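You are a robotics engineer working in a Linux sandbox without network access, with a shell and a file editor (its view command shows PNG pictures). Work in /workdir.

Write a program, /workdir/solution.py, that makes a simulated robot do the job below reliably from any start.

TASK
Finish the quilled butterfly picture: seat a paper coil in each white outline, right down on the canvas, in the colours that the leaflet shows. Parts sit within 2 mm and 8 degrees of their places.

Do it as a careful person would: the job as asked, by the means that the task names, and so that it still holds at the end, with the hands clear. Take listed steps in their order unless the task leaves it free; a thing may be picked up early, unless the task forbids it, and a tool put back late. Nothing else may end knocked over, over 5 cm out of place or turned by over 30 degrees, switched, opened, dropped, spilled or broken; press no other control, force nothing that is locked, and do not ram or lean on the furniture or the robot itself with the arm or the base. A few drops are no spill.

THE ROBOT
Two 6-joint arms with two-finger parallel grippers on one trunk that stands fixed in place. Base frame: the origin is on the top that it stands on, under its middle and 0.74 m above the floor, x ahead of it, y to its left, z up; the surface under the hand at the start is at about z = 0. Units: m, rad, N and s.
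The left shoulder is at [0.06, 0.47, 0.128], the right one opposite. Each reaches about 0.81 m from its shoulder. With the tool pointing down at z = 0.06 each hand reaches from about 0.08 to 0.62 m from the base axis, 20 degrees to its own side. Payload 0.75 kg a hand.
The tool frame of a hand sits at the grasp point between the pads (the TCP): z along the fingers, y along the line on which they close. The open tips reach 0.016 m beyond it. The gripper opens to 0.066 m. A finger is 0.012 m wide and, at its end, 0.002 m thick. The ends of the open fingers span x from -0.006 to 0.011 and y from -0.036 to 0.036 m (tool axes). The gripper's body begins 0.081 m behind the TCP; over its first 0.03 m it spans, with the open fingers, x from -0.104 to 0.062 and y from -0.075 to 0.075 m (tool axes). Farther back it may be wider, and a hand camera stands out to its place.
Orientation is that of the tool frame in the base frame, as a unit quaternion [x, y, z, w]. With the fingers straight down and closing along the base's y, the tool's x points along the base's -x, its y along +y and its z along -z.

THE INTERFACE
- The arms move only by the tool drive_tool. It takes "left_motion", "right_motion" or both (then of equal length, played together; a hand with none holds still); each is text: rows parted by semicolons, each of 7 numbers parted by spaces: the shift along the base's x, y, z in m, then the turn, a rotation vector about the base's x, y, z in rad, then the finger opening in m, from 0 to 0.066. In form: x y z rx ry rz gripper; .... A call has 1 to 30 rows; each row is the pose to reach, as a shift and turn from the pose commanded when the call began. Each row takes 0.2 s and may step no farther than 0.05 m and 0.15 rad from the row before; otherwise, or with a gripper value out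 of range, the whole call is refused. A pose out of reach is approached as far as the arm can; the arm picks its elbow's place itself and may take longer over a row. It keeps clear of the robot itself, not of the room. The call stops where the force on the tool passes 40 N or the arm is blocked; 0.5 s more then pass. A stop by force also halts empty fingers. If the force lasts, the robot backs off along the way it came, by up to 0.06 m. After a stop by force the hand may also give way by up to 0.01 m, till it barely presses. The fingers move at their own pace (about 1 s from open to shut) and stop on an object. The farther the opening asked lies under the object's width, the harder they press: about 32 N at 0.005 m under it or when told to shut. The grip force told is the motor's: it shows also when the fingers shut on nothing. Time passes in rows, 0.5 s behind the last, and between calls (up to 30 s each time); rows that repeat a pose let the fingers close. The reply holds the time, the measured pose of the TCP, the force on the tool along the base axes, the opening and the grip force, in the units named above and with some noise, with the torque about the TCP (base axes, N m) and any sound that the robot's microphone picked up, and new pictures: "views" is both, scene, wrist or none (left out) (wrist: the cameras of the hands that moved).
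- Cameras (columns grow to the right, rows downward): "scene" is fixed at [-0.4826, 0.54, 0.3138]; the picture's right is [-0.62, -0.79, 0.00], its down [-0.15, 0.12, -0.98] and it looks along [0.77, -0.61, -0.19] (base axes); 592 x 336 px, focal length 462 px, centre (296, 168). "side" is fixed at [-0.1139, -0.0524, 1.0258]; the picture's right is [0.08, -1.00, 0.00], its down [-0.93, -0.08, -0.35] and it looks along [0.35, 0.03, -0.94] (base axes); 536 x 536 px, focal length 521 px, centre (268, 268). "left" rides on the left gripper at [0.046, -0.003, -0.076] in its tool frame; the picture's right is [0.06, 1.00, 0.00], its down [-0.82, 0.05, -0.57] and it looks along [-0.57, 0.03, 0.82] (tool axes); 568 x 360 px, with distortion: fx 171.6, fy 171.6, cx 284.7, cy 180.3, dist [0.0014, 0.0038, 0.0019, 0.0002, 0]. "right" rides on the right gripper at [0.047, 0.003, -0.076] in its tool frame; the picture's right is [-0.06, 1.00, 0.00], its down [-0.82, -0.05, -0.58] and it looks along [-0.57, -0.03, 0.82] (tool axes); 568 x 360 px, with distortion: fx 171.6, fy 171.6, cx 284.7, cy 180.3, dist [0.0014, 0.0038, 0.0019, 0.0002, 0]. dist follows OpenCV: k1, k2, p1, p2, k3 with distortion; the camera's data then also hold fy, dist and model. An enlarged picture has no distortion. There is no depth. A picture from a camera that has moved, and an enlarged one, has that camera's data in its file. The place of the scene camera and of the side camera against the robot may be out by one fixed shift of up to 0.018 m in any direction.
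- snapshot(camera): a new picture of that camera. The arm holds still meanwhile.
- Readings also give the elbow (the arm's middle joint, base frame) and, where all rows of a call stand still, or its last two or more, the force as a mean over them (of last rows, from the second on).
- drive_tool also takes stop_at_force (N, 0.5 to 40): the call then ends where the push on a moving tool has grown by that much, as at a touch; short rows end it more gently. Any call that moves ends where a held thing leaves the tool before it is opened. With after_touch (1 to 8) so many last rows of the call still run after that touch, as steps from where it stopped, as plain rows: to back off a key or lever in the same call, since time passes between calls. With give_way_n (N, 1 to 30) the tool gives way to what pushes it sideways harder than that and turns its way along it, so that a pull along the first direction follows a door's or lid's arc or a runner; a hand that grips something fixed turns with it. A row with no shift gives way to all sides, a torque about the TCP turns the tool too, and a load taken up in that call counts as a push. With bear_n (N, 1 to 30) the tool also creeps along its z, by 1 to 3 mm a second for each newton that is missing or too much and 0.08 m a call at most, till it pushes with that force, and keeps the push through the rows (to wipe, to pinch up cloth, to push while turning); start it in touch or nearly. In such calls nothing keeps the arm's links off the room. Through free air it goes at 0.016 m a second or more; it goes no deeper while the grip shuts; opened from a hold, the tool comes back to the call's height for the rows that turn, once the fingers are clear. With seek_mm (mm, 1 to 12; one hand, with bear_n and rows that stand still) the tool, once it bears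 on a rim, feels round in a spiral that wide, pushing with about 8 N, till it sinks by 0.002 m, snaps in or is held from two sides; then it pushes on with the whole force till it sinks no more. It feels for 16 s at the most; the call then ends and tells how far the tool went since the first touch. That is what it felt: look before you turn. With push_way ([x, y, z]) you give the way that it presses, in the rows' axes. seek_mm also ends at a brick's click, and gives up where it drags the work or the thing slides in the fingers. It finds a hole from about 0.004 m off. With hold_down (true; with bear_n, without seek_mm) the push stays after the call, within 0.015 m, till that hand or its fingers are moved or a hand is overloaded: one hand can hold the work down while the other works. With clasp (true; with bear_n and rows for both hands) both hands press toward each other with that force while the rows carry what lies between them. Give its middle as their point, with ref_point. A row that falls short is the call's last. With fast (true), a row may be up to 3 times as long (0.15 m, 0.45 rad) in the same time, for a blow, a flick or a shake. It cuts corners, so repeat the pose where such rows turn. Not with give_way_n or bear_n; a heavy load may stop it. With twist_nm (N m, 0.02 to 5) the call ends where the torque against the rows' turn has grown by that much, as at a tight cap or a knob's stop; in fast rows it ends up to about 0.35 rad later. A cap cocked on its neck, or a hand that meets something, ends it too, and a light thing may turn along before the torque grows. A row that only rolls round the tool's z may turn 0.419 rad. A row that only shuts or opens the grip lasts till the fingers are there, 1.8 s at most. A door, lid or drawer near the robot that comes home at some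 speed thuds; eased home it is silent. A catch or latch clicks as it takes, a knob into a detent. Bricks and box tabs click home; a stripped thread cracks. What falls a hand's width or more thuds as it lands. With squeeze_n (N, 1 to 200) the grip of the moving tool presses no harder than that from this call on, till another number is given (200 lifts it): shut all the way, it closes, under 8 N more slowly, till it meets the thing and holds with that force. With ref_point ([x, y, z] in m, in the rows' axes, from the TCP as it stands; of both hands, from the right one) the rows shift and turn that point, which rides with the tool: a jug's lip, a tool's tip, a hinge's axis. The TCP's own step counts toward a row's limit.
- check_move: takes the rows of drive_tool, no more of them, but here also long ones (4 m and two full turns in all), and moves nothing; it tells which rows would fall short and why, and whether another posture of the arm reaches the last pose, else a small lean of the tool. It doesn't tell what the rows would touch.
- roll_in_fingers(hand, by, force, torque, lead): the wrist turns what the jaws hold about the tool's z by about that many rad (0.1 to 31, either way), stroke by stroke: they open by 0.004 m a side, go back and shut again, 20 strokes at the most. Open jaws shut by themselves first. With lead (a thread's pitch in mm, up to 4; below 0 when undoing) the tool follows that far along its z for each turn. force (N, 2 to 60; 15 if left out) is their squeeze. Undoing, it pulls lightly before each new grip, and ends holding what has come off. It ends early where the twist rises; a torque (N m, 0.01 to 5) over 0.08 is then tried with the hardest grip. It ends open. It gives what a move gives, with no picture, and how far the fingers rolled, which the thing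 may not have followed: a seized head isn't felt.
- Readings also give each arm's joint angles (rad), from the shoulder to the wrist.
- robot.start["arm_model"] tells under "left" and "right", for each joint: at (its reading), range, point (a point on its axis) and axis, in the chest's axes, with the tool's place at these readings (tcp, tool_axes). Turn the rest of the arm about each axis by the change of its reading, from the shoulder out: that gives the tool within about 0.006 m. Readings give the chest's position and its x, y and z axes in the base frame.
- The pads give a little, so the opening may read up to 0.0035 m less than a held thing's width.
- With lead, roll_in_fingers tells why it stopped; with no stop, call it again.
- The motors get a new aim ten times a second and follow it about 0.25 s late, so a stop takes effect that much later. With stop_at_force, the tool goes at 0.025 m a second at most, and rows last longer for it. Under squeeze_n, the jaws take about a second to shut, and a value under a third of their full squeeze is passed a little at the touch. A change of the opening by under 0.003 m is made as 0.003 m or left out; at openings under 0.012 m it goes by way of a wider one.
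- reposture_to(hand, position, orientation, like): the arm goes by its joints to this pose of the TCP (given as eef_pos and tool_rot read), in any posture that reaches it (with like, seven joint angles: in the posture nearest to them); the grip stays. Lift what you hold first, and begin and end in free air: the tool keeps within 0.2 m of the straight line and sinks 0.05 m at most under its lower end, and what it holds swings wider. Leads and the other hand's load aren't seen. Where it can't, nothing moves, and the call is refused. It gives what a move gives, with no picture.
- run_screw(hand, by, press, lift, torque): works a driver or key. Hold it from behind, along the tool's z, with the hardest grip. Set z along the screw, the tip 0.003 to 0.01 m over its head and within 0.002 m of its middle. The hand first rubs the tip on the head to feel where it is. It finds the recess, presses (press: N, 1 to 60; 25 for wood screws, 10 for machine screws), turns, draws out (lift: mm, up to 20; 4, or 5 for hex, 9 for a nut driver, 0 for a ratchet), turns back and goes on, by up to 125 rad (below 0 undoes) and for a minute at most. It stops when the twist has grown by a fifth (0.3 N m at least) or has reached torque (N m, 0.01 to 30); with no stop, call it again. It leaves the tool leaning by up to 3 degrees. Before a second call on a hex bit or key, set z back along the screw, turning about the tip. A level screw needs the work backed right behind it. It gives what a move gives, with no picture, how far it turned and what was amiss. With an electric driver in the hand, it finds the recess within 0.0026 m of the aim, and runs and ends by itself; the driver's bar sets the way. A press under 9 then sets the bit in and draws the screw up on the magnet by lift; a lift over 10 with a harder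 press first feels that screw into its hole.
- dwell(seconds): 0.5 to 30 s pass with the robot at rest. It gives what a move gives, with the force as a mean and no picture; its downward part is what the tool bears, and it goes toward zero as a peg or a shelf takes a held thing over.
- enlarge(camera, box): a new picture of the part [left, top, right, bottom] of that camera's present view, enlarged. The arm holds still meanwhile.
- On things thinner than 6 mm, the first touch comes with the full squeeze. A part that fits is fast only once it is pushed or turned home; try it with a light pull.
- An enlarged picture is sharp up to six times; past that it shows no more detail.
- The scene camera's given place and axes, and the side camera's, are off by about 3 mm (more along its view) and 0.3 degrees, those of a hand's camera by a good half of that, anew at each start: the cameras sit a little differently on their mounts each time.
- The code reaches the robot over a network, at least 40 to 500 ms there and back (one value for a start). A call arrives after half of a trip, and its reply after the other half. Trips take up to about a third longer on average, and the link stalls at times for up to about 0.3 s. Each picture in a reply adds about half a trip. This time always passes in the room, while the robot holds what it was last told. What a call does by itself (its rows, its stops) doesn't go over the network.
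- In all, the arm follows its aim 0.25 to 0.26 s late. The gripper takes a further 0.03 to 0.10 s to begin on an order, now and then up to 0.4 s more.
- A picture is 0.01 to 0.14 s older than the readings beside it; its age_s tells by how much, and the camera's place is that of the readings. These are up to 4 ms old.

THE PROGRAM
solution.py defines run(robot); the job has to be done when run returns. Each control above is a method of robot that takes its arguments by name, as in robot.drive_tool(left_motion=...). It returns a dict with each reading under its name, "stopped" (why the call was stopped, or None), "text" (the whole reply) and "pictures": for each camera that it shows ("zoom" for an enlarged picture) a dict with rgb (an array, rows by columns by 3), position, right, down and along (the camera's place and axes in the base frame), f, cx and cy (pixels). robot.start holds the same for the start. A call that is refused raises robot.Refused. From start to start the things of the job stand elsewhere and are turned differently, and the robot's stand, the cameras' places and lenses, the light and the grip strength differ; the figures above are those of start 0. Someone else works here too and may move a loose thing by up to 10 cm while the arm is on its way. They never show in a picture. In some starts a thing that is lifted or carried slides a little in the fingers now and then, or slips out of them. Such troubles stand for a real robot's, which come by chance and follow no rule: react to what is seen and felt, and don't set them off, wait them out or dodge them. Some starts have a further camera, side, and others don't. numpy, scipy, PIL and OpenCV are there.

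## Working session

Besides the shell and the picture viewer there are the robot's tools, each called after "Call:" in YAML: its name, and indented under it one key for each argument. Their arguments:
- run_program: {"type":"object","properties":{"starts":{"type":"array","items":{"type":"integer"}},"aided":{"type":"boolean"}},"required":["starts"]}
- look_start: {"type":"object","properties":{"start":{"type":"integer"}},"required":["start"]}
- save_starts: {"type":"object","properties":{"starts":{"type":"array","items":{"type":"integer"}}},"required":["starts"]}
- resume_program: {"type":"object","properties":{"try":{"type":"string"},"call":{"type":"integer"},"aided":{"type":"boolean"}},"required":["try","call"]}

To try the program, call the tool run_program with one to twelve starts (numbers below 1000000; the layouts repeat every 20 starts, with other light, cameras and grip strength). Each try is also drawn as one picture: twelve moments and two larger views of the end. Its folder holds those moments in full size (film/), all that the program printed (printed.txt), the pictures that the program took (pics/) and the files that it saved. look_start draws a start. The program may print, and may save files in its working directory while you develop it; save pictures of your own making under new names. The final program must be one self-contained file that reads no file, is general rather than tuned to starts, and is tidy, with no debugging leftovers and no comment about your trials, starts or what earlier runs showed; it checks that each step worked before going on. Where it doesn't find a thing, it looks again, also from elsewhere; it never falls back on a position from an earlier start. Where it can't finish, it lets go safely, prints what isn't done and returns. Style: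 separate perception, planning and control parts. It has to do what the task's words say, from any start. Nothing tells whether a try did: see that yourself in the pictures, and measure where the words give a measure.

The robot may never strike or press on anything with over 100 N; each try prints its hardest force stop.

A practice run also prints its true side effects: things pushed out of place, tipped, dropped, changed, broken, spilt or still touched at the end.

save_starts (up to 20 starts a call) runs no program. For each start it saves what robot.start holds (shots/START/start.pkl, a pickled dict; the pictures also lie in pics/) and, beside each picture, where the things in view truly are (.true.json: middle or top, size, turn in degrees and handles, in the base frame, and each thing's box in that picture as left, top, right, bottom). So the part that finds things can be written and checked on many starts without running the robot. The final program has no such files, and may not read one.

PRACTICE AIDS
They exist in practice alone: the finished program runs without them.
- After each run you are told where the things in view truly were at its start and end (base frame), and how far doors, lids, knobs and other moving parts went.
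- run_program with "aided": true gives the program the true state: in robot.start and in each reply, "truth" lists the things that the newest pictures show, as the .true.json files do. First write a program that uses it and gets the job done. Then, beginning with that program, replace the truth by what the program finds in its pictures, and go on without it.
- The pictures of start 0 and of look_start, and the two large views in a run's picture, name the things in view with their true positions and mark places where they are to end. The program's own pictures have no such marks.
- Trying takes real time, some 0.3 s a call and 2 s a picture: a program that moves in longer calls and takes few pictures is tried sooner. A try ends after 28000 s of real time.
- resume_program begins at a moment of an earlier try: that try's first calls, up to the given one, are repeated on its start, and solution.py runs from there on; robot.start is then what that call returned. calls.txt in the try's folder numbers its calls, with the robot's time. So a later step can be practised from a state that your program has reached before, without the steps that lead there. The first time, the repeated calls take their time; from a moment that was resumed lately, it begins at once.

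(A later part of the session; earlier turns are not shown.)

Call:
run_program:
  starts: [43,44,45,46,47,49,50,51,40,53]

```text
start 43: the program ran to its end; ended at 384 s after 284 calls; force stops 0; side effects: none; picture: runs/034_start43/film.png
truly, at the start (base frame, m): round coil middle [0.183, 0.195, 0.008], turned -7.0 degrees; petal coil middle [0.402, 0.251, 0.008], turned 3.0 degrees; petal coil middle [0.296, 0.334, 0.008], turned -133.0 degrees; petal coil middle [0.25, -0.192, 0.008], turned 91.0 degrees; petal coil middle [0.098, 0.188, 0.008], turned 58.0 degrees; petal coil middle [0.198, -0.271, 0.008], turned -69.0 degrees; petal coil middle [0.482, 0.113, 0.008], turned 85.0 degrees; leaf coil middle [0.47, -0.23, 0.008], turned -143.0 degrees; leaf coil middle [0.403, -0.388, 0.008], turned 130.0 degrees; wing coil middle [0.367, -0.172, 0.008], turned 161.0 degrees; wing coil middle [0.099, -0.22, 0.008], turned 34.0 degrees; outlined canvas middle [0.28, 0.02, 0.011], turned -90.0 degrees; leaflet middle [0.621, -0.04, 0.133], turned -90.0 degrees
truly, at the end (base frame, m): round coil middle [0.302, 0.063, 0.025], turned -98.0 degrees; petal coil middle [0.261, 0.063, 0.025], turned -179.0 degrees; petal coil middle [0.323, 0.099, 0.025], turned 60.0 degrees; petal coil middle [0.282, 0.027, 0.025], turned -120.0 degrees; petal coil middle [0.281, 0.099, 0.025], turned 120.0 degrees; petal coil middle [0.324, 0.027, 0.025], turned -60.0 degrees; petal coil middle [0.345, 0.062, 0.025], turned 0.0 degrees; leaf coil middle [0.206, 0.046, 0.025], turned -100.0 degrees; leaf coil middle [0.229, -0.027, 0.025], turned -55.0 degrees; wing coil middle [0.334, -0.036, 0.025], turned 40.0 degrees; wing coil middle [0.317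, -0.071, 0.025], turned -90.0 degrees; ribbon reel middle [0.625, -0.54, 0.011], turned -90.0 degrees; ribbon reel middle [0.61, -0.61, 0.011], turned -90.0 degrees; varnish tub middle [0.68, -0.44, 0.04], turned -90.0 degrees; quilling class sign middle [0.68, 0.47, 0.036], turned -74.0 degrees; outlined canvas middle [0.28, 0.021, 0.011], turned -90.0 degrees
# | 47 r0 -0.7 | 67 p5 -0.1 | 87 p3 -0.2 | 107 l9 -0.5 | 130 w7 -0.4 | 151 p1 0.2 | 170 p6 0.3 | 190 l10 -0.4 | 209 p2 0.0 | 229 p4 -0.1 | 249 w8 -0.3 | 271 || 284 calls

start 44: the program ran to its end; ended at 478 s after 346 calls; force stops 0; side effects: none; picture: runs/034_start44/film.png
truly, at the start (base frame, m): round coil middle [0.176, 0.19, 0.008], turned 42.0 degrees; petal coil middle [0.39, 0.302, 0.008], turned 168.0 degrees; petal coil middle [0.356, 0.235, 0.008], turned 140.0 degrees; petal coil middle [0.262, -0.212, 0.008], turned 41.0 degrees; petal coil middle [0.065, 0.299, 0.008], turned 27.0 degrees; petal coil middle [0.426, -0.2, 0.008], turned -22.0 degrees; petal coil middle [0.452, 0.152, 0.008], turned 172.0 degrees; leaf coil middle [0.338, -0.208, 0.008], turned -170.0 degrees; leaf coil middle [0.433, -0.31, 0.008], turned -60.0 degrees; wing coil middle [0.215, -0.152, 0.008], turned 6.0 degrees; wing coil middle [0.194, -0.224, 0.008], turned 148.0 degrees; outlined canvas middle [0.28, 0.02, 0.011], turned -90.0 degrees; leaflet middle [0.622, 0.038, 0.133], turned -84.0 degrees
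truly, at the end (base frame, m): round coil middle [0.302, 0.063, 0.025], turned -48.0 degrees; petal coil middle [0.282, 0.099, 0.025], turned 120.0 degrees; petal coil middle [0.345, 0.062, 0.025], turned 0.0 degrees; petal coil middle [0.282, 0.026, 0.025], turned -120.0 degrees; petal coil middle [0.26, 0.063, 0.025], turned -180.0 degrees; petal coil middle [0.323, 0.026, 0.025], turned -60.0 degrees; petal coil middle [0.323, 0.099, 0.025], turned 60.0 degrees; leaf coil middle [0.205, 0.045, 0.025], turned -100.0 degrees; leaf coil middle [0.228, -0.026, 0.025], turned 125.0 degrees; wing coil middle [0.333, -0.036, 0.025], turned 40.0 degrees; wing coil middle [0.317, -0.073, 0.025], turned -90.0 degrees; ribbon reel middle [0.625, -0.54, 0.011], turned -90.0 degrees; ribbon reel middle [0.61, -0.61, 0.011], turned -90.0 degrees; varnish tub middle [0.68, -0.44, 0.04], turned -90.0 degrees
# | 49 r0 -0.6 | 69 p4 0.2 | 88 p2 0.2 | 108 p3 LOST s | 113 l9 -0.0 | 135 p1 0.2 | 155 l10 -0.4 | 174 w7 -0.4 | 193 w8 -0.2 c | 213 p3 -0.1 | 236 p6 4.7 c 3.5 FAIL | 276 p> | 293 p5 -0.1 | 313 p6 0.3 | 333 || 346 calls

start 45: the program ran to its end; ended at 581 s after 366 calls; force stops 0; side effects: none; picture: runs/034_start45/film.png
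truly, at the start (base frame, m): round coil middle [0.236, 0.127, 0.008], turned 171.0 degrees; petal coil middle [0.332, 0.318, 0.008], turned 31.0 degrees; petal coil middle [0.14, 0.307, 0.008], turned -27.0 degrees; petal coil middle [0.038, -0.211, 0.008], turned -137.0 degrees; petal coil middle [0.009, 0.123, 0.008], turned -85.0 degrees; petal coil middle [0.11, -0.345, 0.008], turned -129.0 degrees; petal coil middle [0.314, 0.15, 0.008], turned 93.0 degrees; leaf coil middle [0.36, -0.219, 0.008], turned -73.0 degrees; leaf coil middle [0.258, -0.349, 0.008], turned 49.0 degrees; wing coil middle [0.149, -0.201, 0.008], turned 148.0 degrees; wing coil middle [0.177, -0.404, 0.008], turned 60.0 degrees; leaflet middle [0.528, -0.051, 0.133], turned -81.0 degrees; outlined canvas middle [0.18, -0.03, 0.011], turned -90.0 degrees; ribbon reel middle [0.6, -0.39, 0.011], turned -90.0 degrees; dye tub middle [0.61, 0.27, 0.027], turned -105.0 degrees; varnish tub middle [0.58, -0.49, 0.04], turned -90.0 degrees
truly, at the end (base frame, m): round coil middle [0.201, 0.012, 0.025], turned 81.0 degrees; petal coil middle [0.181, 0.048, 0.025], turned 119.0 degrees; petal coil middle [0.244, 0.013, 0.025], turned 0.0 degrees; petal coil middle [0.181, -0.024, 0.025], turned -120.0 degrees; petal coil middle [0.16, 0.012, 0.025], turned -179.0 degrees; petal coil middle [0.222, -0.023, 0.025], turned -60.0 degrees; petal coil middle [0.223, 0.049, 0.025], turned 60.0 degrees; leaf coil middle [0.127, -0.076, 0.025], turned 125.0 degrees; leaf coil middle [0.105, -0.004, 0.025], turned 80.0 degrees; wing coil middle [0.232, -0.086, 0.025], turned 41.0 degrees; wing coil middle [0.216, -0.123, 0.025], turned -90.0 degrees; quilling class sign middle [0.58, 0.42,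 0.036], turned -74.0 degrees; varnish tub middle [0.58, -0.49, 0.04], turned -90.0 degrees; dye tub middle [0.535, 0.605, 0.027], turned -60.0 degrees; ribbon reel middle [0.525, -0.59, 0.011], turned -90.0 degrees; ribbon reel middle [0.6, -0.39, 0.011], turned -90.0 degrees
# | 62 r0 -1.5 | 81 w7 -0.4 | 102 p4 0.4 | 123 p3 -0.6 | 142 p2 -0.4 | 161 l9 -0.2 | 183 l10 0.5 | 202 w> | 220 w8 -0.2 | 240 p> | 257 p1 -0.2 | 277 p> | 294 p6 -0.1 | 314 p> | 333 p5 -0.3 | 354 || 366 calls

start 46: the program ran to its end; ended at 575 s after 335 calls; force stops 0; side effects: none; picture: runs/034_start46/film.png
truly, at the start (base frame, m): round coil middle [0.191, 0.278, 0.008], turned -173.0 degrees; petal coil middle [0.485, 0.422, 0.008], turned 67.0 degrees; petal coil middle [0.346, 0.401, 0.008], turned -44.0 degrees; petal coil middle [0.182, -0.126, 0.008], turned 154.0 degrees; petal coil middle [0.114, 0.257, 0.008], turned 78.0 degrees; petal coil middle [0.331, -0.192, 0.008], turned -58.0 degrees; petal coil middle [0.518, 0.309, 0.008], turned -28.0 degrees; leaf coil middle [0.517, -0.008, 0.008], turned -72.0 degrees; leaf coil middle [0.432, -0.137, 0.008], turned -171.0 degrees; wing coil middle [0.299, -0.101, 0.008], turned -162.0 degrees; wing coil middle [0.171, -0.275, 0.008], turned 9.0 degrees; outlined canvas middle [0.33, 0.07, 0.011], turned -90.0 degrees; leaflet middle [0.674, -0.029, 0.133], turned -84.0 degrees
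truly, at the end (base frame, m): round coil middle [0.352, 0.113, 0.025], turned 98.0 degrees; petal coil middle [0.374, 0.076, 0.025], turned -60.0 degrees; petal coil middle [0.395, 0.113, 0.025], turned 1.0 degrees; petal coil middle [0.332, 0.077, 0.025], turned -120.0 degrees; petal coil middle [0.332, 0.149, 0.025], turned 121.0 degrees; petal coil middle [0.311, 0.113, 0.025], turned -180.0 degrees; petal coil middle [0.374, 0.149, 0.025], turned 60.0 degrees; leaf coil middle [0.256, 0.096, 0.025], turned 80.0 degrees; leaf coil middle [0.279, 0.023, 0.025], turned 125.0 degrees; wing coil middle [0.367, -0.022, 0.025], turned -90.0 degrees; wing coil middle [0.384, 0.015, 0.025], turned 40.0 degrees; outlined canvas middle [0.33, 0.071, 0.011], turned -90.0 degrees; ribbon reel middle [0.675, -0.49, 0.011], turned -90.0 degrees
# | 47 r0 -1.3 | 67 p1 0.2 | 88 p2 -0.1 | 110 p3 0.1 | 130 l9 -0.5 | 150 w8 -0.1 | 169 p4 -0.2 | 189 w7 c 3.2 0.1 | 217 l10 r -0.8 | 244 p> | 264 p5 -0.4 | 284 p> | 303 p6 0.1 | 322 c || 335 calls

start 47: the program ran to its end; ended at 665 s after 400 calls; force stops 0; side effects: none; picture: runs/034_start47/film.png
truly, at the start (base frame, m): round coil middle [0.208, 0.171, 0.008], turned -116.0 degrees; petal coil middle [0.443, 0.219, 0.008], turned 178.0 degrees; petal coil middle [0.344, 0.304, 0.008], turned -172.0 degrees; petal coil middle [0.017, -0.2, 0.008], turned 117.0 degrees; petal coil middle [0.322, 0.164, 0.008], turned 1.0 degrees; petal coil middle [0.257, -0.436, 0.008], turned -18.0 degrees; petal coil middle [0.348, 0.243, 0.008], turned -13.0 degrees; leaf coil middle [0.292, -0.228, 0.008], turned 149.0 degrees; leaf coil middle [0.228, -0.322, 0.008], turned 0.0 degrees; wing coil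 middle [0.213, -0.253, 0.008], turned -69.0 degrees; wing coil middle [0.025, -0.327, 0.008], turned 22.0 degrees; leaflet middle [0.55, -0.111, 0.133], turned -101.0 degrees; outlined canvas middle [0.23, -0.03, 0.011], turned -90.0 degrees; dye tub middle [0.66, 0.27, 0.027], turned -105.0 degrees; quilling class sign middle [0.63, 0.42, 0.036], turned -74.0 degrees
truly, at the end (base frame, m): round coil middle [0.252, 0.013, 0.025], turned 155.0 degrees; petal coil middle [0.273, -0.024, 0.025], turned -60.0 degrees; petal coil middle [0.273, 0.048, 0.025], turned 60.0 degrees; petal coil middle [0.23, -0.024, 0.025], turned -120.0 degrees; petal coil middle [0.231, 0.048, 0.025], turned 120.0 degrees; petal coil middle [0.21, 0.013, 0.025], turned -179.0 degrees; petal coil middle [0.294, 0.012, 0.025], turned 0.0 degrees; leaf coil middle [0.155, -0.004, 0.025], turned 80.0 degrees; leaf coil middle [0.178, -0.076, 0.025], turned -55.0 degrees; wing coil middle [0.283, -0.085, 0.025], turned 40.0 degrees; wing coil middle [0.266, -0.122, 0.025], turned -90.0 degrees; ribbon reel middle [0.575, -0.59, 0.011], turned -90.0 degrees; varnish tub middle [0.63, -0.49, 0.04], turned -90.0 degrees; quilling class sign middle [0.63, 0.42, 0.036], turned -74.0 degrees; dye tub middle [0.585, 0.605, 0.027], turned -60.0 degrees; dye tub middle [0.625, 0.55, 0.027], turned -100.0 degrees
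# | 47 r0 -1.9 | 67 p1 -0.4 | 88 p2 -0.1 | 107 p4 -0.7 | 128 p3 -0.2 | 148 l9 -0.4 | 169 w7 -0.4 | 188 p5 0.0 | 209 l> | 226 l10 0.2 | 246 w> | 267 w8 -0.0 c | 286 p> | 303 p6 0.2 | 324 c REDO7 c | 336 w7 -0.4 | 355 c REDO7 c | 367 w7 -0.2 | 387 c || 400 calls

start 49: the program ran to its end; ended at 506 s after 380 calls; force stops 0; side effects: none; picture: runs/034_start49/film.png
truly, at the start (base frame, m): round coil middle [0.128, 0.158, 0.008], turned -100.0 degrees; petal coil middle [0.376, 0.282, 0.008], turned 135.0 degrees; petal coil middle [0.307, 0.253, 0.008], turned 33.0 degrees; petal coil middle [0.184, -0.227, 0.008], turned 108.0 degrees; petal coil middle [0.236, 0.264, 0.008], turned -71.0 degrees; petal coil middle [0.222, -0.391, 0.008], turned 73.0 degrees; petal coil middle [0.346, 0.178, 0.008], turned 82.0 degrees; leaf coil middle [0.403, -0.191, 0.008], turned -137.0 degrees; leaf coil middle [0.317, -0.36, 0.008], turned 76.0 degrees; wing coil middle [0.346, -0.264, 0.008], turned 89.0 degrees; wing coil middle [0.003, -0.133, 0.008], turned 8.0 degrees; outlined canvas middle [0.23, -0.03, 0.011], turned -90.0 degrees; leaflet middle [0.575, -0.043, 0.133], turned -96.0 degrees
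truly, at the end (base frame, m): round coil middle [0.252, 0.012, 0.025], turned 171.0 degrees; petal coil middle [0.231, 0.048, 0.025], turned 120.0 degrees; petal coil middle [0.294, 0.011, 0.025], turned 0.0 degrees; petal coil middle [0.231, -0.026, 0.025], turned -120.0 degrees; petal coil middle [0.273, -0.025, 0.025], turned -60.0 degrees; petal coil middle [0.21, 0.011, 0.025], turned -180.0 degrees; petal coil middle [0.273, 0.047, 0.025], turned 60.0 degrees; leaf coil middle [0.178, -0.077, 0.025], turned 125.0 degrees; leaf coil middle [0.154, -0.006, 0.025], turned 80.0 degrees; wing coil middle [0.282, -0.087, 0.025], turned 40.0 degrees; wing coil middle [0.266, -0.123, 0.025], turned -90.0 degrees; quilling class sign middle [0.63, 0.42, 0.036], turned -74.0 degrees; ribbon reel middle [0.575, -0.59, 0.011], turned -90.0 degrees; dye tub middle [0.585, 0.605, 0.027], turned -60.0 degrees; varnish tub middle [0.63, -0.49, 0.04], turned -90.0 degrees; dye tub middle [0.625, 0.55, 0.027], turned -100.0 degrees
# | 47 r0 -0.8 | 67 p4 0.0 | 86 p2 LOST s x | 94 p1 -0.2 | 113 p2 0.2 | 132 l9 -0.6 | 153 w7 -0.6 | 173 p5 -0.1 | 193 p6 -0.3 | 213 p3 -0.2 | 233 l> | 252 l10 c c 2.3 1.5 FAIL | 289 w> | 309 w8 -0.6 | 328 l> | 346 l10 -0.3 | 366 c || 380 calls

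start 50: the program ran to its end; ended at 472 s after 311 calls; force stops 0; side effects: none; picture: runs/034_start50/film.png
truly, at the start (base frame, m): round coil middle [0.332, 0.235, 0.008], turned 109.0 degrees; petal coil middle [0.402, 0.409, 0.008], turned -130.0 degrees; petal coil middle [0.222, 0.351, 0.008], turned -1.0 degrees; petal coil middle [0.109, -0.033, 0.008], turned -73.0 degrees; petal coil middle [0.225, 0.231, 0.008], turned -4.0 degrees; petal coil middle [0.2, -0.313, 0.008], turned -36.0 degrees; petal coil middle [0.402, 0.193, 0.008], turned 75.0 degrees; leaf coil middle [0.383, -0.14, 0.008], turned 52.0 degrees; leaf coil middle [0.33, -0.266, 0.008], turned -32.0 degrees; wing coil middle [0.248, -0.218, 0.008], turned 44.0 degrees; wing coil middle [0.103, -0.246, 0.008], turned -57.0 degrees; outlined canvas middle [0.28, 0.02, 0.011], turned -90.0 degrees; leaflet middle [0.538, -0.036, 0.133], turned -90.0 degrees; dye tub middle [0.71, 0.32, 0.027], turned -105.0 degrees
truly, at the end (base frame, m): round coil middle [0.302, 0.063, 0.025], turned 15.0 degrees; petal coil middle [0.26, 0.062, 0.025], turned -180.0 degrees; petal coil middle [0.323, 0.099, 0.025], turned 60.0 degrees; petal coil middle [0.281, 0.027, 0.025], turned -120.0 degrees; petal coil middle [0.282, 0.098, 0.025], turned 120.0 degrees; petal coil middle [0.323, 0.027, 0.025], turned -60.0 degrees; petal coil middle [0.344, 0.062, 0.025], turned 0.0 degrees; leaf coil middle [0.228, -0.026, 0.025], turned -55.0 degrees; leaf coil middle [0.206, 0.045, 0.025], turned -100.0 degrees; wing coil middle [0.333, -0.036, 0.025], turned 40.0 degrees; wing coil middle [0.316, -0.072, 0.025], turned -90.0 degrees; ribbon reel middle [0.625, -0.54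, 0.011], turned -90.0 degrees; ribbon reel middle [0.61, -0.61, 0.011], turned -90.0 degrees; varnish tub middle [0.68, -0.44, 0.04], turned -90.0 degrees; quilling class sign middle [0.68, 0.47, 0.036], turned -74.0 degrees; outlined canvas middle [0.28, 0.02, 0.011], turned -90.0 degrees
# | 49 r0 LOST s | 54 r0 -1.6 | 73 p5 0.4 | 93 p4 -0.4 | 114 p3 -0.2 | 134 l9 -0.7 | 155 w7 -0.2 | 174 p1 6.0 -0.2 | 201 l10 -0.2 | 221 w8 0.3 | 240 p2 0.1 | 260 p> | 278 p6 0.5 | 298 || 311 calls

start 51: the program ran to its end; ended at 548 s after 344 calls; force stops 0; side effects: none; picture: runs/034_start51/film.png
truly, at the start (base frame, m): round coil middle [0.088, 0.223, 0.008], turned 60.0 degrees; petal coil middle [0.312, 0.272, 0.008], turned 178.0 degrees; petal coil middle [0.231, 0.281, 0.008], turned -147.0 degrees; petal coil middle [-0.018, -0.164, 0.008], turned 13.0 degrees; petal coil middle [0.028, 0.195, 0.008], turned -92.0 degrees; petal coil middle [0.125, -0.292, 0.008], turned -19.0 degrees; petal coil middle [0.296, 0.215, 0.008], turned 70.0 degrees; leaf coil middle [0.357, -0.158, 0.008], turned 173.0 degrees; leaf coil middle [0.293, -0.25, 0.008], turned 155.0 degrees; wing coil middle [0.178, -0.211, 0.008], turned 4.0 degrees; wing coil middle [0.227, -0.439, 0.008], turned 123.0 degrees; outlined canvas middle [0.18, -0.03, 0.011], turned -90.0 degrees; leaflet middle [0.506, -0.089, 0.133], turned -93.0 degrees; dye tub middle [0.61, 0.27, 0.027], turned -105.0 degrees; quilling class sign middle [0.58, 0.42, 0.036], turned -74.0 degrees
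truly, at the end (base frame, m): round coil middle [0.202, 0.013, 0.025], turned -30.0 degrees; petal coil middle [0.18, 0.049, 0.025], turned 120.0 degrees; petal coil middle [0.244, 0.013, 0.025], turned 0.0 degrees; petal coil middle [0.18, -0.023, 0.025], turned -120.0 degrees; petal coil middle [0.16, 0.013, 0.025], turned -180.0 degrees; petal coil middle [0.223, -0.023, 0.025], turned -60.0 degrees; petal coil middle [0.222, 0.049, 0.025], turned 60.0 degrees; leaf coil middle [0.128, -0.076, 0.025], turned -54.0 degrees; leaf coil middle [0.104, -0.004, 0.025], turned 80.0 degrees; wing coil middle [0.232, -0.086, 0.025], turned 40.0 degrees; wing coil middle [0.215, -0.123, 0.025], turned -90.0 degrees; varnish tub middle [0.58, -0.49, 0.04], turned -90.0 degrees; ribbon reel middle [0.525, -0.59, 0.011], turned -90.0 degrees; quilling class sign middle [0.58, 0.42, 0.036], turned -74.0 degrees; dye tub middle [0.535, 0.605, 0.027], turned -60.0 degrees; ribbon reel middle [0.6, -0.39, 0.011], turned -90.0 degrees
# | 47 r0 2.1 -1.0 | 75 p4 0.2 | 94 p2 -0.2 | 114 p3 LOST s x | 122 w7 -0.3 | 143 p3 -0.1 | 165 p1 -0.4 | 186 l9 3.5 1.1 | 217 w8 -0.3 | 237 p> | 255 p5 0.6 | 274 l10 -0.4 c | 294 p> | 312 p6 0.1 | 331 c || 344 calls

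start 40: the program ran to its end; ended at 433 s after 300 calls; force stops 0; side effects: none; picture: runs/034_start40/film.png
truly, at the start (base frame, m): round coil middle [0.237, 0.167, 0.008], turned 118.0 degrees; petal coil middle [0.256, 0.286, 0.008], turned 100.0 degrees; petal coil middle [0.184, 0.288, 0.008], turned -119.0 degrees; petal coil middle [0.047, -0.233, 0.008], turned -14.0 degrees; petal coil middle [0.186, 0.165, 0.008], turned 78.0 degrees; petal coil middle [0.206, -0.303, 0.008], turned 108.0 degrees; petal coil middle [0.246, 0.226, 0.008], turned 13.0 degrees; leaf coil middle [0.321, -0.228, 0.008], turned 139.0 degrees; leaf coil middle [0.421, -0.365, 0.008], turned -98.0 degrees; wing coil middle [0.148, -0.245, 0.008], turned 134.0 degrees; wing coil middle [0.135, -0.35, 0.008], turned 63.0 degrees; outlined canvas middle [0.23, -0.03, 0.011], turned -90.0 degrees; leaflet middle [0.531, -0.031, 0.133], turned -86.0 degrees; dye tub middle [0.66, 0.27, 0.027], turned -105.0 degrees; quilling class sign middle [0.63, 0.42, 0.036], turned -74.0 degrees
truly, at the end (base frame, m): round coil middle [0.252, 0.012, 0.025], turned 8.0 degrees; petal coil middle [0.273, -0.024, 0.025], turned -60.0 degrees; petal coil middle [0.273, 0.049, 0.025], turned 60.0 degrees; petal coil middle [0.231, -0.025, 0.025], turned -120.0 degrees; petal coil middle [0.231, 0.048, 0.025], turned 120.0 degrees; petal coil middle [0.21, 0.012, 0.025], turned -180.0 degrees; petal coil middle [0.294, 0.011, 0.025], turned 0.0 degrees; leaf coil middle [0.155, -0.005, 0.025], turned 80.0 degrees; leaf coil middle [0.178, -0.077, 0.025], turned 125.0 degrees; wing coil middle [0.266, -0.123, 0.025], turned -90.0 degrees; wing coil middle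 [0.283, -0.087, 0.025], turned 40.0 degrees; ribbon reel middle [0.575, -0.59, 0.011], turned -90.0 degrees; varnish tub middle [0.63, -0.49, 0.04], turned -90.0 degrees; quilling class sign middle [0.63, 0.42, 0.036], turned -74.0 degrees; dye tub middle [0.625, 0.55, 0.027], turned -100.0 degrees; ribbon reel middle [0.56, -0.66, 0.011], turned -90.0 degrees
# | 49 r0 -1.2 | 69 p1 0.0 | 90 p2 0.1 | 109 p4 -0.1 | 128 p3 -0.6 | 149 l9 -0.7 | 171 p5 -0.3 | 190 w8 -0.1 | 210 w7 -1.0 | 229 p6 -0.4 | 249 l> | 266 l10 -0.4 | 287 || 300 calls

start 53: the program ran to its end; ended at 479 s after 294 calls; force stops 0; side effects: none; picture: runs/034_start53/film.png
truly, at the start (base frame, m): round coil middle [0.355, 0.303, 0.008], turned -79.0 degrees; petal coil middle [0.584, 0.322, 0.008], turned 41.0 degrees; petal coil middle [0.43, 0.341, 0.008], turned 103.0 degrees; petal coil middle [0.157, -0.008, 0.008], turned 2.0 degrees; petal coil middle [0.115, 0.211, 0.008], turned 150.0 degrees; petal coil middle [0.344, -0.294, 0.008], turned -168.0 degrees; petal coil middle [0.498, 0.157, 0.008], turned 6.0 degrees; leaf coil middle [0.42, -0.13, 0.008], turned 125.0 degrees; leaf coil middle [0.468, -0.221, 0.008], turned -35.0 degrees; wing coil middle [0.348, -0.156, 0.008], turned 79.0 degrees; wing coil middle [0.263, -0.246, 0.008], turned -103.0 degrees; outlined canvas middle [0.33, 0.07, 0.011], turned -90.0 degrees; leaflet middle [0.66, 0.015, 0.133], turned -94.0 degrees; dye tub middle [0.76, 0.37, 0.027], turned -105.0 degrees
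truly, at the end (base frame, m): round coil middle [0.352, 0.112, 0.025], turned -169.0 degrees; petal coil middle [0.331, 0.149, 0.025], turned 120.0 degrees; petal coil middle [0.395, 0.112, 0.025], turned 0.0 degrees; petal coil middle [0.331, 0.075, 0.025], turned -120.0 degrees; petal coil middle [0.31, 0.112, 0.025], turned -180.0 degrees; petal coil middle [0.373, 0.076, 0.025], turned -60.0 degrees; petal coil middle [0.373, 0.149, 0.025], turned 60.0 degrees; leaf coil middle [0.278, 0.023, 0.025], turned -55.0 degrees; leaf coil middle [0.256, 0.095, 0.025], turned -100.0 degrees; wing coil middle [0.366, -0.023, 0.025], turned -90.0 degrees; wing coil middle [0.383, 0.013, 0.025], turned 40.0 degrees; outlined canvas middle [0.33, 0.07, 0.011], turned -90.0 degrees; ribbon reel middle [0.675, -0.49, 0.011], turned -90.0 degrees
# | 47 r0 -1.9 | 67 p2 0.2 | 86 p3 -0.5 | 105 l9 -0.2 | 128 w8 -0.2 | 148 p4 -0.2 | 169 p5 -0.4 | 188 p6 -0.1 | 210 w7 4.3 -0.5 | 239 l10 -0.8 | 258 p1 c -0.1 | 280 || 294 calls
```

```bash
cd /workdir && cat off.py; cat /tmp/m.py; ls runs/034_start47 runs/034_start47/film; grep -n -A14 'seated?' runs/034_start47/trace.txt | sed -n '1,5p' >/dev/null; awk '/===== 303/,0' runs/034_start47/trace.txt | cut -c1-170 | head -120
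```

```text
import pickle,sys,time,json,glob,os
SRC=[f for f in('a_base','b_see','c_coil','c0_spiral','c1_leaflet','c2_scene','d_plan','e_arm') if os.path.exists(f'/workdir/src/{f}.py')]
exec('from builtins import *\n'+''.join(open('/workdir/src/'+f+'.py').read() for f in SRC))
np.set_printoptions(precision=3,suppress=True,linewidth=200)
U=np.array([1e3,1e3,1e3,57.3,57.3,57.3])
KN={'round coil':ROUND,'petal coil':PETAL,'wing coil':WING,'leaf coil':LEAF}
def load(run):
    L=pickle.load(open(f'/workdir/runs/{run}/log.pkl','rb'));st=L[0]['r']
    cal=Calibration({h:Chain(st,h) for h in HANDS},{h:inverse(pose_read(st,h))@camera_pose(st['pictures'][h]) for h in HANDS})
    pics=[];last={h:st for h in HANDS};n=0
    for e in L[1:]:
        if e['tag']=='cal': cal.values=e['values']
        if 'kw' in e:
            n+=1
            for h in HANDS:
                if h+'_eef_pos' in e['r']: last[h]=e['r']
            if e['tag']=='enlarge':
                h=e['kw']['camera'];r=last[h]
                pics.append(dict(n=n,h=h,pic=e['r']['pictures']['zoom'],q=np.array(r[h+'_joint angles'])[cal.chains[h].used],gap=r[h+'_finger_gap'],what='cal',truth=e['r'].get('truth'),box=e['kw']['box']))
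        if e['tag']=='view': pics[-1]['what']=e['what']
    return L,st,cal,pics
def mk(cal,p): return cal.view(p['h'],p['pic'],p['q'],p['gap'])
def save(name,ims,cols=3,scale=1):
    h=max(i.shape[0] for i in ims);w=max(i.shape[1] for i in ims);rows=-(-len(ims)//cols)
    out=np.zeros((rows*h,cols*w,3),np.uint8)
    for k,i in enumerate(ims):
        i=np.clip(i,0,255).astype(np.uint8)
        if i.ndim==2:i=np.dstack([i]*3)
        out[k//cols*h:k//cols*h+i.shape[0],k%cols*w:k%cols*w+i.shape[1]]=i
    cv2.imwrite(f'/workdir/v/{name}.png',cv2.resize(out,None,fx=scale,fy=scale,interpolation=cv2.INTER_AREA if scale<1 else cv2.INTER_CUBIC)[...,::-1])
def recal(run,verbose=False):
    L,st,cal,pics=load(run)
    f=f'/tmp/cal_{run}.pkl'
    if os.path.exists(f) and not verbose:
        cal.values,cal.gains=pickle.load(open(f,'rb'));return L,st,cal,pics
    c=cal.values[24:28].copy();cal.values=cal.values*0;cal.values[24:28]=c
    for p in pics:
        if p['what']=='cal':
            v=mk(cal,p);fit=sight_canvas(v,cal.canvas)
            if verbose: print(run,p['h'],fit and (fit.visible,round(fit.share,2)))
            if fit and fit.share>.9: cal.add(v,fit)
    pickle.dump((cal.values,cal.gains),open(f,'wb'))
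    return L,st,cal,pics
def true_pose(t):
    k=KN[t['name']];return planar(*t['centre'][:2],np.radians(t['yaw']+180))@rigid((-k.centre,0,0))
def true_leaflet(T):
    l=[t for t in T if t['name']=='leaflet'][0];return planar(*l['centre'][:2],np.radians(l['yaw']))@rigid((0,-.0965,0))
def draw(v,coils,col=(0,255,255)):
    im=np.clip(v.rgb,0,255).astype(np.uint8).copy()
    for c in coils:
        e,_=c.kind.body.silhouette(carry(inverse(c.pose),v.eye))
        for p in v.project(carry(c.pose,e)): cv2.circle(im,(int(round(p[0])),int(round(p[1]))),1 if v.pixel_size(c.middle)<.0005 else 0,col,-1)
    return im
WANT={(ROUND,'yellow'),(PETAL,'pink'),(PETAL,'purple'),(WING,'orange'),(LEAF,'green')}
def looks(run):
    """views as the program saw them, by call number"""
    L=pickle.load(open(f'/workdir/runs/{run}/log.pkl','rb'));st=L[0]['r']
    cal=Calibration({h:Chain(st,h) for h in HANDS},{h:inverse(pose_read(st,h))@camera_pose(st['pictures'][h]) for h in HANDS})
    out={};n=0
    for e in L[1:]:
        if 'kw' in e:
            n+=1
            if e['tag']=='enlarge': pic=e['r']['pictures']['zoom']
        if e['tag']=='look':
            cal.values,cal.gains=e['values'],e['gains'];v=cal.view(e['h'],pic,e['q'],e['gap']);v.canvas=cal.canvas;v.width=e['width'];v.point=e['point'];out[n]=v
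    cal.sightings={'left':[1]}
    return L,cal,out
exec(open('/workdir/off.py').read())
run=sys.argv[1];f=f'/tmp/V_{run}.pkl'
if not os.path.exists(f):
    L,cal,V=looks(run);pickle.dump(({n:(v.rgb.clip(0,255).astype(np.uint8),v.hand,v.width) for n,v in V.items()}),open(f,'wb'))
V=pickle.load(open(f,'rb'))
ns=[n for a in sys.argv[2:] for n in (range(int(a.split('-')[0]),int(a.split('-')[-1])+1)) if n in V]
ims=[]
for n in ns:
    im=V[n][0].copy();cv2.putText(im,str(n),(5,30),0,1,(255,0,0),2);ims.append(im)
save('a',ims,4,.6)
runs/034_start47:
calls.txt
film
film.png
log.pkl
pics
printed.txt
solution.py
trace.txt

runs/034_start47/film:
00_0s.png
01_29s.png
02_71s.png
03_100s.png
04_125s.png
05_158s.png
06_221s.png
07_277s.png
08_344s.png
09_430s.png
10_596s.png
11_665s.png
===== 303 right petal purple cost 0.00 6 [ 169.12 -209.04    1.25    0.      0.    -59.72] [  1.    0.   24.5   0.  180.    0. ]
    306 spiral 0.92 [ 0.31 -2.3  -1.3  -0.21 -0.25  0.03]
    308 spiral 0.92 [ 0.59  0.09  0.11 -0.24 -0.29  0.  ]
    stage [  0.29  -0.4  -17.05   0.18  -0.06  -0.18]
    down [ 0.01  0.15  0.6   0.13 -0.19 -0.01]
    grip 0.0241 17.1
    312 spiral 0.91 [ 0.7  -1.02 -1.22 -1.03 -0.62 -0.18]
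  -- 313 [0. 0.]
    316 spiral 0.87 [-0.    0.   -0.11  0.15 -0.12  0.1 ]
    exact (20, 1.0) [-0.19 -0.23  0.23  0.01 -0.06 -0.13]
    canvas (50, 1.0) [ 0.63 -0.24 -0.19 -0.   -0.05 -0.12]
    318 spiral 0.88 [ 0.19  0.22 -0.2  -0.04  0.09  0.1 ]
    exact (26, 1.0) [-0.18 -0.25  0.32  0.05 -0.01 -0.17]
    canvas (30, 1.0) [ 0.17  0.27  0.38 -0.   -0.02  0.07]
    hover [ -0.11   1.28 -14.21   0.25  -0.21  -0.06] tips 8.6
    lower [-0.14 -0.48  8.09  0.12  0.17  0.11] [1.0, 2.6, 3.9]
    lower [0.12 0.58 0.08 0.14 0.17 0.16] [2.6, 1.2, 5.0]
    321 spiral 0.88 [ 0.13  0.21 -0.23 -0.01  0.09  0.17]
    321 contact [0.05 0.6  0.17 0.23 0.18 0.16] foot 0.2
    canvas (39, 1.0) [-0.33  0.68 -1.08 -0.06  0.01 -0.01]
    324 spiral 0.90 [-0.61 -0.04 -0.02  0.08 -0.29  0.45]
    seated? aside 0.8 tilt 0.3 foot 0.1
    canvas (82, 1.0) [-0.03  0.08 -0.34 -0.03  0.05 -0.04]
    326 spiral 0.91 [ 0.12  0.1   0.29 -0.2   0.35 -0.  ]
    seated? aside 0.5 tilt 0.4 foot 0.4
    326 spiral 0.87 [ 0.11 -0.27  0.28  0.39  0.29  0.24]
    seated? aside 0.5 tilt 0.5 foot 0.6
    326 spiral 0.89 [ 0.11 -0.69  0.37 -0.01  0.21 -0.06]
    seated? aside 0.7 tilt 0.2 foot 0.5
    326 spiral 0.89 [-0.52 -0.65  0.31  0.01  0.23  0.55]
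    seated? aside 0.5 tilt 0.2 foot 0.4
    326 spiral 0.91 [ 0.01 -0.77  0.42 -0.15  0.25  0.18]
    seated? aside 0.5 tilt 0.3 foot 0.5
    canvas (103, 1.0) [ 0.47 -0.58 -0.45 -0.12  0.02 -0.07]
    328 spiral 0.91 [-0.47 -0.04  0.01 -0.1  -0.05  0.63]
    seated? aside 0.5 tilt 0.1 foot 0.0
    328 spiral 0.88 [-0.86 -0.06  0.33  0.18  0.34  0.38]
    seated? aside 0.7 tilt 0.4 foot 0.4
    canvas None None
    330 spiral 0.89 [ 0.74  2.81  0.08 -0.01  0.19  0.07]
    seated? aside 3.0 tilt 0.2 foot 0.1
    canvas None None
    332 spiral 0.91 [ 0.43  2.13  0.33 -0.17  0.45  0.18]
    seated? aside 2.4 tilt 0.5 foot 0.4
    canvas (111, 1.0) [ 2.41 -0.85 -1.06 -0.13  0.08 -0.17]
    334 spiral 0.92 [-0.16  0.88 -0.18  0.07 -0.24  0.03]
    seated? aside 0.8 tilt 0.2 foot -0.1
    334 spiral 0.94 [-0.62  0.11 -0.06 -0.16  0.44 -0.34]
    seated? aside 0.5 tilt 0.5 foot 0.1
    336 spiral 0.90 [ 0.01  1.85  0.11 -0.    0.08 -0.09]
===== 336 right wing orange cost 0.00 7 [ 280.47  -83.78   17.29   -0.     -0.   -140.05] [  -1.     0.    24.5 -180.     0.     0. ]
    338 spiral 0.92 [ 0.41 -0.07  0.57  0.09  0.19  0.16]
    340 spiral 0.90 [ 0.54  0.38  0.47  0.06  0.06 -0.22]
    stage [  1.18   1.22 -16.09  -0.2    0.25   0.14]
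    down [-0.22 -1.06 -0.38 -0.22  0.2  -0.22]
    grip 0.0197 17.6
    344 spiral 0.87 [-0.02 -0.15 -0.1   0.31 -0.14  0.6 ]
  -- 345 [0. 0.]
    347 spiral 0.88 [-0.07 -0.04  0.04 -0.16  0.25 -0.01]
    exact (40, 1.0) [ 0.16  0.11 -0.39 -0.01  0.   -0.03]
    canvas (34, 1.0) [ 0.45  1.44  0.07 -0.   -0.   -0.01]
    349 spiral 0.87 [-0.18 -0.13  0.41 -0.04  0.04  0.02]
    exact (40, 1.0) [ 0.18  0.13 -0.42 -0.02  0.01 -0.04]
    canvas (28, 1.0) [ 0.17 -0.02  0.57  0.04  0.02 -0.05]
    hover [ -0.84   0.99 -17.1    0.01   0.18   0.04] tips 8.8
    lower [0.38 0.97 7.29 0.09 0.12 0.04] [0.9, 0.8, 3.1]
    lower [-0.78 -0.34 -0.32  0.03  0.    0.19] [0.3, -0.9, 12.2]
    352 spiral 0.87 [-0.1  -0.09  0.36  0.12 -0.14  0.04]
    352 contact [-0.87 -0.32 -0.39  0.04  0.17  0.2 ] foot -0.4
    canvas (28, 1.0) [-0.29  0.16 -0.26  0.01  0.   -0.07]
    355 spiral 0.92 [ 0.16  0.69 -0.32  0.08  0.1   0.14]
    seated? aside 0.6 tilt 0.1 foot -0.3
    canvas (121, 1.0) [-0.38 -0.41 -1.02 -0.2   0.07  0.09]
    357 spiral 0.90 [ 0.12  0.1   0.17 -0.36  0.55 -0.  ]
    seated? aside 0.4 tilt 0.7 foot 0.3
    357 spiral 0.88 [ 0.13 -0.25  0.26  0.28  0.27  0.21]
    seated? aside 0.5 tilt 0.4 foot 0.5
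    357 spiral 0.89 [ 0.18 -0.7   0.21 -0.24  0.18 -0.11]
    seated? aside 0.7 tilt 0.3 foot 0.3
    357 spiral 0.89 [-0.36 -0.55 -0.03 -0.07  0.22  0.49]
    seated? aside 0.6 tilt 0.2 foot 0.1
    357 spiral 0.91 [ 0.11 -0.77  0.21 -0.35  0.22  0.07]
    seated? aside 0.6 tilt 0.4 foot 0.3
    canvas (96, 1.0) [ 1.14 -0.42 -0.48 -0.06  0.04 -0.13]
    359 spiral 0.91 [-0.47 -0.03  0.04 -0.14 -0.11  0.55]
    seated? aside 0.5 tilt 0.2 foot 0.1
    359 spiral 0.88 [-0.96 -0.07  0.48  0.17  0.37  0.32]
    seated? aside 0.7 tilt 0.4 foot 0.6
    canvas None None
    361 spiral 0.90 [0.63 3.03 0.34 0.06 0.15 0.15]
    seated? aside 3.3 tilt 0.2 foot 0.4
    canvas None None
    363 spiral 0.91 [ 0.43  1.7   0.6  -0.22  0.42 -0.02]
    seated? aside 2.2 tilt 0.5 foot 0.7
    canvas (110, 1.0) [ 2.09 -0.72 -0.99 -0.13  0.12 -0.16]
    365 spiral 0.92 [-0.22  0.73  0.01 -0.22 -0.26 -0.08]
    seated? aside 0.8 tilt 0.3 foot 0.2
    365 spiral 0.93 [-0.54  0.1  -0.1  -0.21  0.07 -0.29]
    seated? aside 0.5 tilt 0.2 foot 0.0
    367 spiral 0.89 [-0.24  2.41  0.23  0.13  0.01  0.1 ]
===== 367 right wing orange cost 0.00 7 [ 280.22  -83.22   17.39   -0.     -0.   -139.86] [  -1.     0.    24.5 -180.     0.     0. ]
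    369 spiral 0.92 [ 0.77 -0.13  0.87  0.02  0.19  0.02]
    371 spiral 0.90 [ 0.05 -0.03  0.04  0.17  0.07 -0.12]
    stage [ -0.89   0.83 -16.01   0.03  -0.04  -0.05]
    down [-0.36 -0.31 -1.32  0.11 -0.05 -0.26]
    down [ 0.81  1.29  1.58  0.25 -0.13 -0.29]
    grip 0.0197 18.3
    376 spiral 0.87 [ 0.19  0.05 -0.2   0.33 -0.75  0.37]
  -- 377 [0. 0.]
    379 spiral 0.88 [-0.06 -0.02  0.06 -0.09  0.17 -0.02]
    exact (40, 1.0) [ 0.18  0.09 -0.44  0.   -0.01  0.02]
    canvas (44, 1.0) [ 0.38  1.69  0.18  0.   -0.   -0.01]
    381 spiral 0.88 [-0.17 -0.09  0.42 -0.05 -0.01 -0.  ]
    exact (40, 1.0) [ 0.16  0.08 -0.4  -0.02 -0.   -0.  ]
    canvas (39, 0.97) [ 0.49  0.3   0.6   0.02  0.01 -0.05]
    hover [  0.51   0.73 -15.89   0.26  -0.06  -0.13] tips 8.7
    lower [-0.45 -0.1   7.48  0.14 -0.23  0.08] [1.1, 1.5, 3.2]
    lower [-0.58 -0.09 -0.43  0.11 -0.24  0.14] [-0.2, -1.1, 9.8]
    384 spiral 0.88 [-0.19 -0.08  0.59  0.44 -0.2   0.03]
    384 contact [-0.56 -0.12 -0.24 -0.08  0.19  0.17] foot -0.2
```

View /workdir/runs/034_start47/film.png

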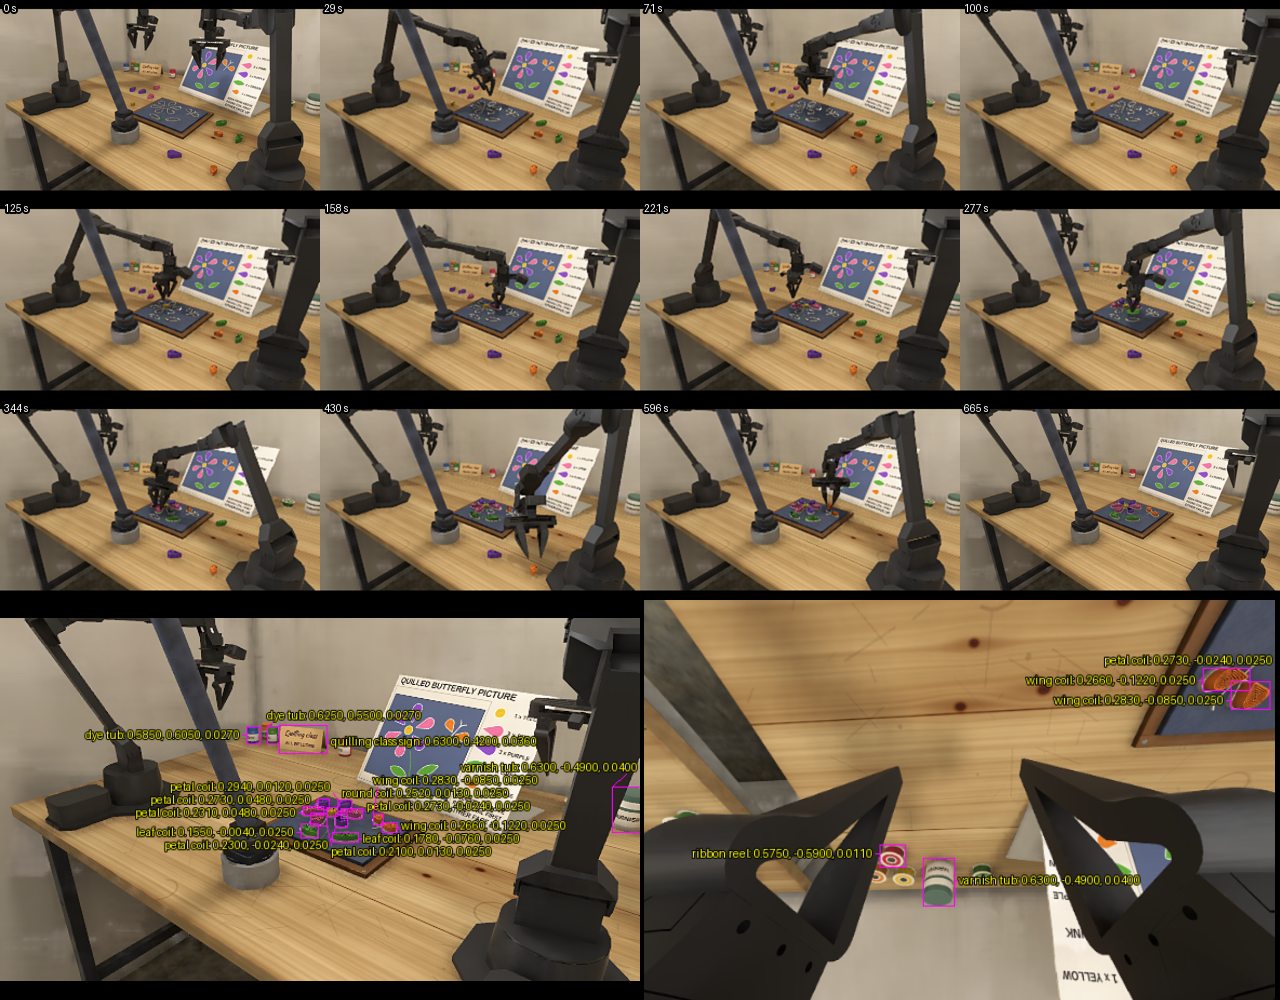

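```bash
cd /workdir && python3 /tmp/m.py 034_start47 326-334 357-365 && grep -n -B3 -A32 '===== 236' runs/034_start44/trace.txt | cut -c1-150 | head -70; grep -A50 '===== 252' runs/034_start49/trace.txt | cut -c1-150
```

```text
204-    canvas (42, 1.0) [-0.03 -0.19 -0.26  0.    0.    0.02]
205-    236 spiral 0.92 [-0.22 -0.54 -0.13 -0.12  0.12  0.12]
206-    seated? aside 0.6 tilt 0.2 foot -0.0
207:===== 236 right petal purple cost 0.39 6 [ 275.04 -212.06    0.21   -0.     -0.   -140.25] [   2.12    0.     25.07   -0.   -171.41   -0.  ]
208-    240 spiral 0.93 [-2.21 -0.56  0.22 -0.38  0.27  0.5 ]
209-    242 spiral 0.92 [-0.24  0.5   0.08 -0.51  0.25 -0.02]
210-    stage [ -0.08   0.52 -16.15  -0.11  -0.01  -0.16]
211-    down [ 0.53  0.25  0.14  0.09 -0.26 -0.2 ]
212-    grip 0.0239 20.4
213-    246 spiral 0.91 [-0.86  0.02 -1.26 -0.9   1.44  0.3 ]
214-  -- 247 [0. 0.]
215-    250 spiral 0.88 [ 0.02 -0.05 -0.07  0.01 -0.18  0.03]
216-    exact (24, 1.0) [-0.16 -0.38  0.49 -0.05 -0.01  0.08]
217-    canvas (46, 1.0) [0.26 0.62 0.31 0.01 0.01 0.11]
218-    252 spiral 0.90 [ 0.17  0.43 -0.57  0.21 -0.04 -0.05]
219-    exact (31, 1.0) [-0.18 -0.41  0.56 -0.1  -0.02  0.02]
220-    canvas (14, 1.0) [-0.04 -0.06 -0.21 -0.01  0.01 -0.02]
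221-    hover [  1.33   0.47 -13.05   0.14  -0.15   0.03] tips 9.9
222-    lower [-1.56 -0.06  8.59  0.03  0.62 -0.11] [-5.8, -13.3, -0.5]
223-    lower [ 2.2   0.35  3.59  0.18 -0.26  0.05] [0.3, -0.6, 5.3]
224-    255 spiral 0.91 [ 0.3   0.59 -0.39  1.19 -0.72 -0.02]
225-    255 contact [ 2.39  0.33  3.76  0.09 -1.58  0.05] foot 4.7
226-  -- 256 [0. 0.]
227-    258 spiral 0.88 [ 0.23  0.45 -0.48  0.32 -0.2  -0.06]
228-    exact (23, 1.0) [-0.18 -0.3   0.4  -0.03  0.02 -0.17]
229-    canvas (50, 1.0) [ 0.31  0.46  0.1   0.   -0.01  0.01]
230-    260 spiral 0.90 [ 0.21  0.41 -0.56  0.35 -0.09  0.19]
231-    exact (30, 1.0) [-0.21 -0.41  0.64 -0.08  0.05 -0.08]
232-    canvas None None
233-    hover [  0.85   0.52 -13.44  -0.05  -0.02  -0.13] tips 9.5
234-    lower [-0.38  0.44  9.87  0.02  0.13  0.29] [-2.5, -4.3, 2.0]
235-    lower [ 0.6   0.21  1.95  0.01 -0.12  0.39] [-1.4, -1.0, 5.1]
236-    263 spiral 0.91 [ 0.38  0.7  -0.35  1.9  -1.11  0.06]
237-    263 contact [ 0.91  0.2   2.23  0.02 -2.22  0.37] foot 3.5
238-  -- 264 [-0.6  0. ]
239-    267 spiral 0.88 [ 0.37 -0.53 -0.63 -0.76 -0.58  0.04]
===== 252 left leaf green cost 0.70 10 [380.27 -51.82  -1.03   0.     0.    90.16] [   3.24    0.     25.26   -0.   -162.81   -0.  ]
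    255 spiral 0.92 [-0.2   0.97  1.64 -0.78  0.13 -0.12]
    257 spiral 0.92 [ 0.23 -0.42  0.32 -1.02  0.16  0.13]
    stage [  0.88   0.17 -16.49   0.11   0.07   0.19]
    down [-0.14 -0.7   1.41 -0.05  0.04  0.18]
    grip 0.0196 18.6
    261 spiral 0.93 [-0.13 -0.02 -0.07 -0.46  0.08  0.19]
  -- 262 [0. 0.]
    264 spiral 0.90 [-0.07 -0.31  0.44 -1.01  0.2  -0.1 ]
    exact (37, 1.0) [ 0.04  0.22 -0.4   0.02 -0.    0.04]
    canvas None None
    266 spiral 0.91 [-0.07 -0.31  0.44 -0.35  0.08  0.  ]
    exact (38, 1.0) [ 0.07  0.38 -0.63  0.06 -0.02  0.02]
    canvas None None
    hover [ -1.17  -0.48 -16.42   0.25  -0.07  -0.03] tips 8.9
    lower [-0.16  0.09  8.51 -0.04  0.35  0.01] [0.5, -1.7, 3.1]
    lower [-0.02 -0.53  0.79 -0.19  0.53 -0.1 ] [1.1, 1.4, 9.6]
    269 spiral 0.93 [-0.07 -0.58  0.36 -3.4   0.77 -0.33]
    269 contact [-0.26 -0.56  0.5   0.02  3.94 -0.4 ] foot 2.3
  -- 270 [0. 0.]
    272 spiral 0.91 [-0.22 -0.58  0.93 -1.07  0.33 -0.06]
    exact (38, 1.0) [ 0.04  0.43 -0.67  0.15  0.01 -0.08]
    canvas (14, 1.0) [ 0.21  0.8   0.08 -0.    0.    0.04]
    274 spiral 0.92 [-0.09 -0.54  0.8  -0.39  0.18  0.08]
    exact (38, 1.0) [ 0.03  0.46 -0.65  0.21 -0.09 -0.19]
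    canvas (18, 1.0) [ 0.34  0.12 -0.53  0.01  0.02  0.01]
    hover [ -0.91   0.33 -17.49   0.5    0.1    0.35] tips 9.0
    lower [-0.68 -0.54  8.17 -0.23  0.57 -0.22] [0.8, -2.2, 3.8]
    lower [-0.24 -0.06  0.36 -0.37  0.57 -0.24] [-0.2, 0.4, 9.6]
    277 spiral 0.93 [-0.03 -0.65  0.58 -2.39  0.39  0.24]
    277 contact [-0.46 -0.09  0.27 -0.43  2.77 -0.18] foot 1.5
  -- 278 [-0.6  0. ]
    281 spiral 0.87 [-0.41  0.57  0.82  0.74  0.62  0.26]
    lower [ 0.67 -0.2   5.51  0.04  0.22 -0.05] [0.3, -1.6, 3.6]
    lower [-0.34 -0.06 -0.63  0.03 -0.03 -0.08] [0.9, -3.2, 10.0]
    287 spiral 0.92 [-0.52 -0.07 -0.78  0.78  0.45 -0.11]
===== 289 right wing orange cost 5.16 None [  11.63 -132.24    0.34   -0.     -0.   -170.27] [ -4.92   0.95  22.14  13.17 138.23  -4.96]
    293 spiral 0.84 [-1.49 -0.14  1.1   0.43  0.22 -0.62]
    295 spiral 0.75 [-0.08  0.08  0.37  0.45  0.22  0.05]
    295 spiral 0.75 False
    295 spiral 0.75 False
    stage [ -1.09   0.08 -15.87   0.03   0.23  -0.2 ]
    down [ 0.67  0.77 -0.22 -0.    0.07 -0.36]
    grip 0.0196 18.5
    299 spiral 0.54 False
    299 spiral 0.54 False
    303 spiral 0.67 [ 0.13  1.53 -0.12 -0.28 -0.24 -0.73]
    303 spiral 0.67 False
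    lower [-0.4  -0.4   5.59  0.15  0.31  0.04] [-0.5, 1.7, 3.8]
    lower [0.51 0.02 0.11 0.08 0.18 0.03] [-1.9, -0.2, 6.2]
    309 spiral 0.86 [ 0.66 -0.16  0.2  -0.02  0.17 -0.26]
```

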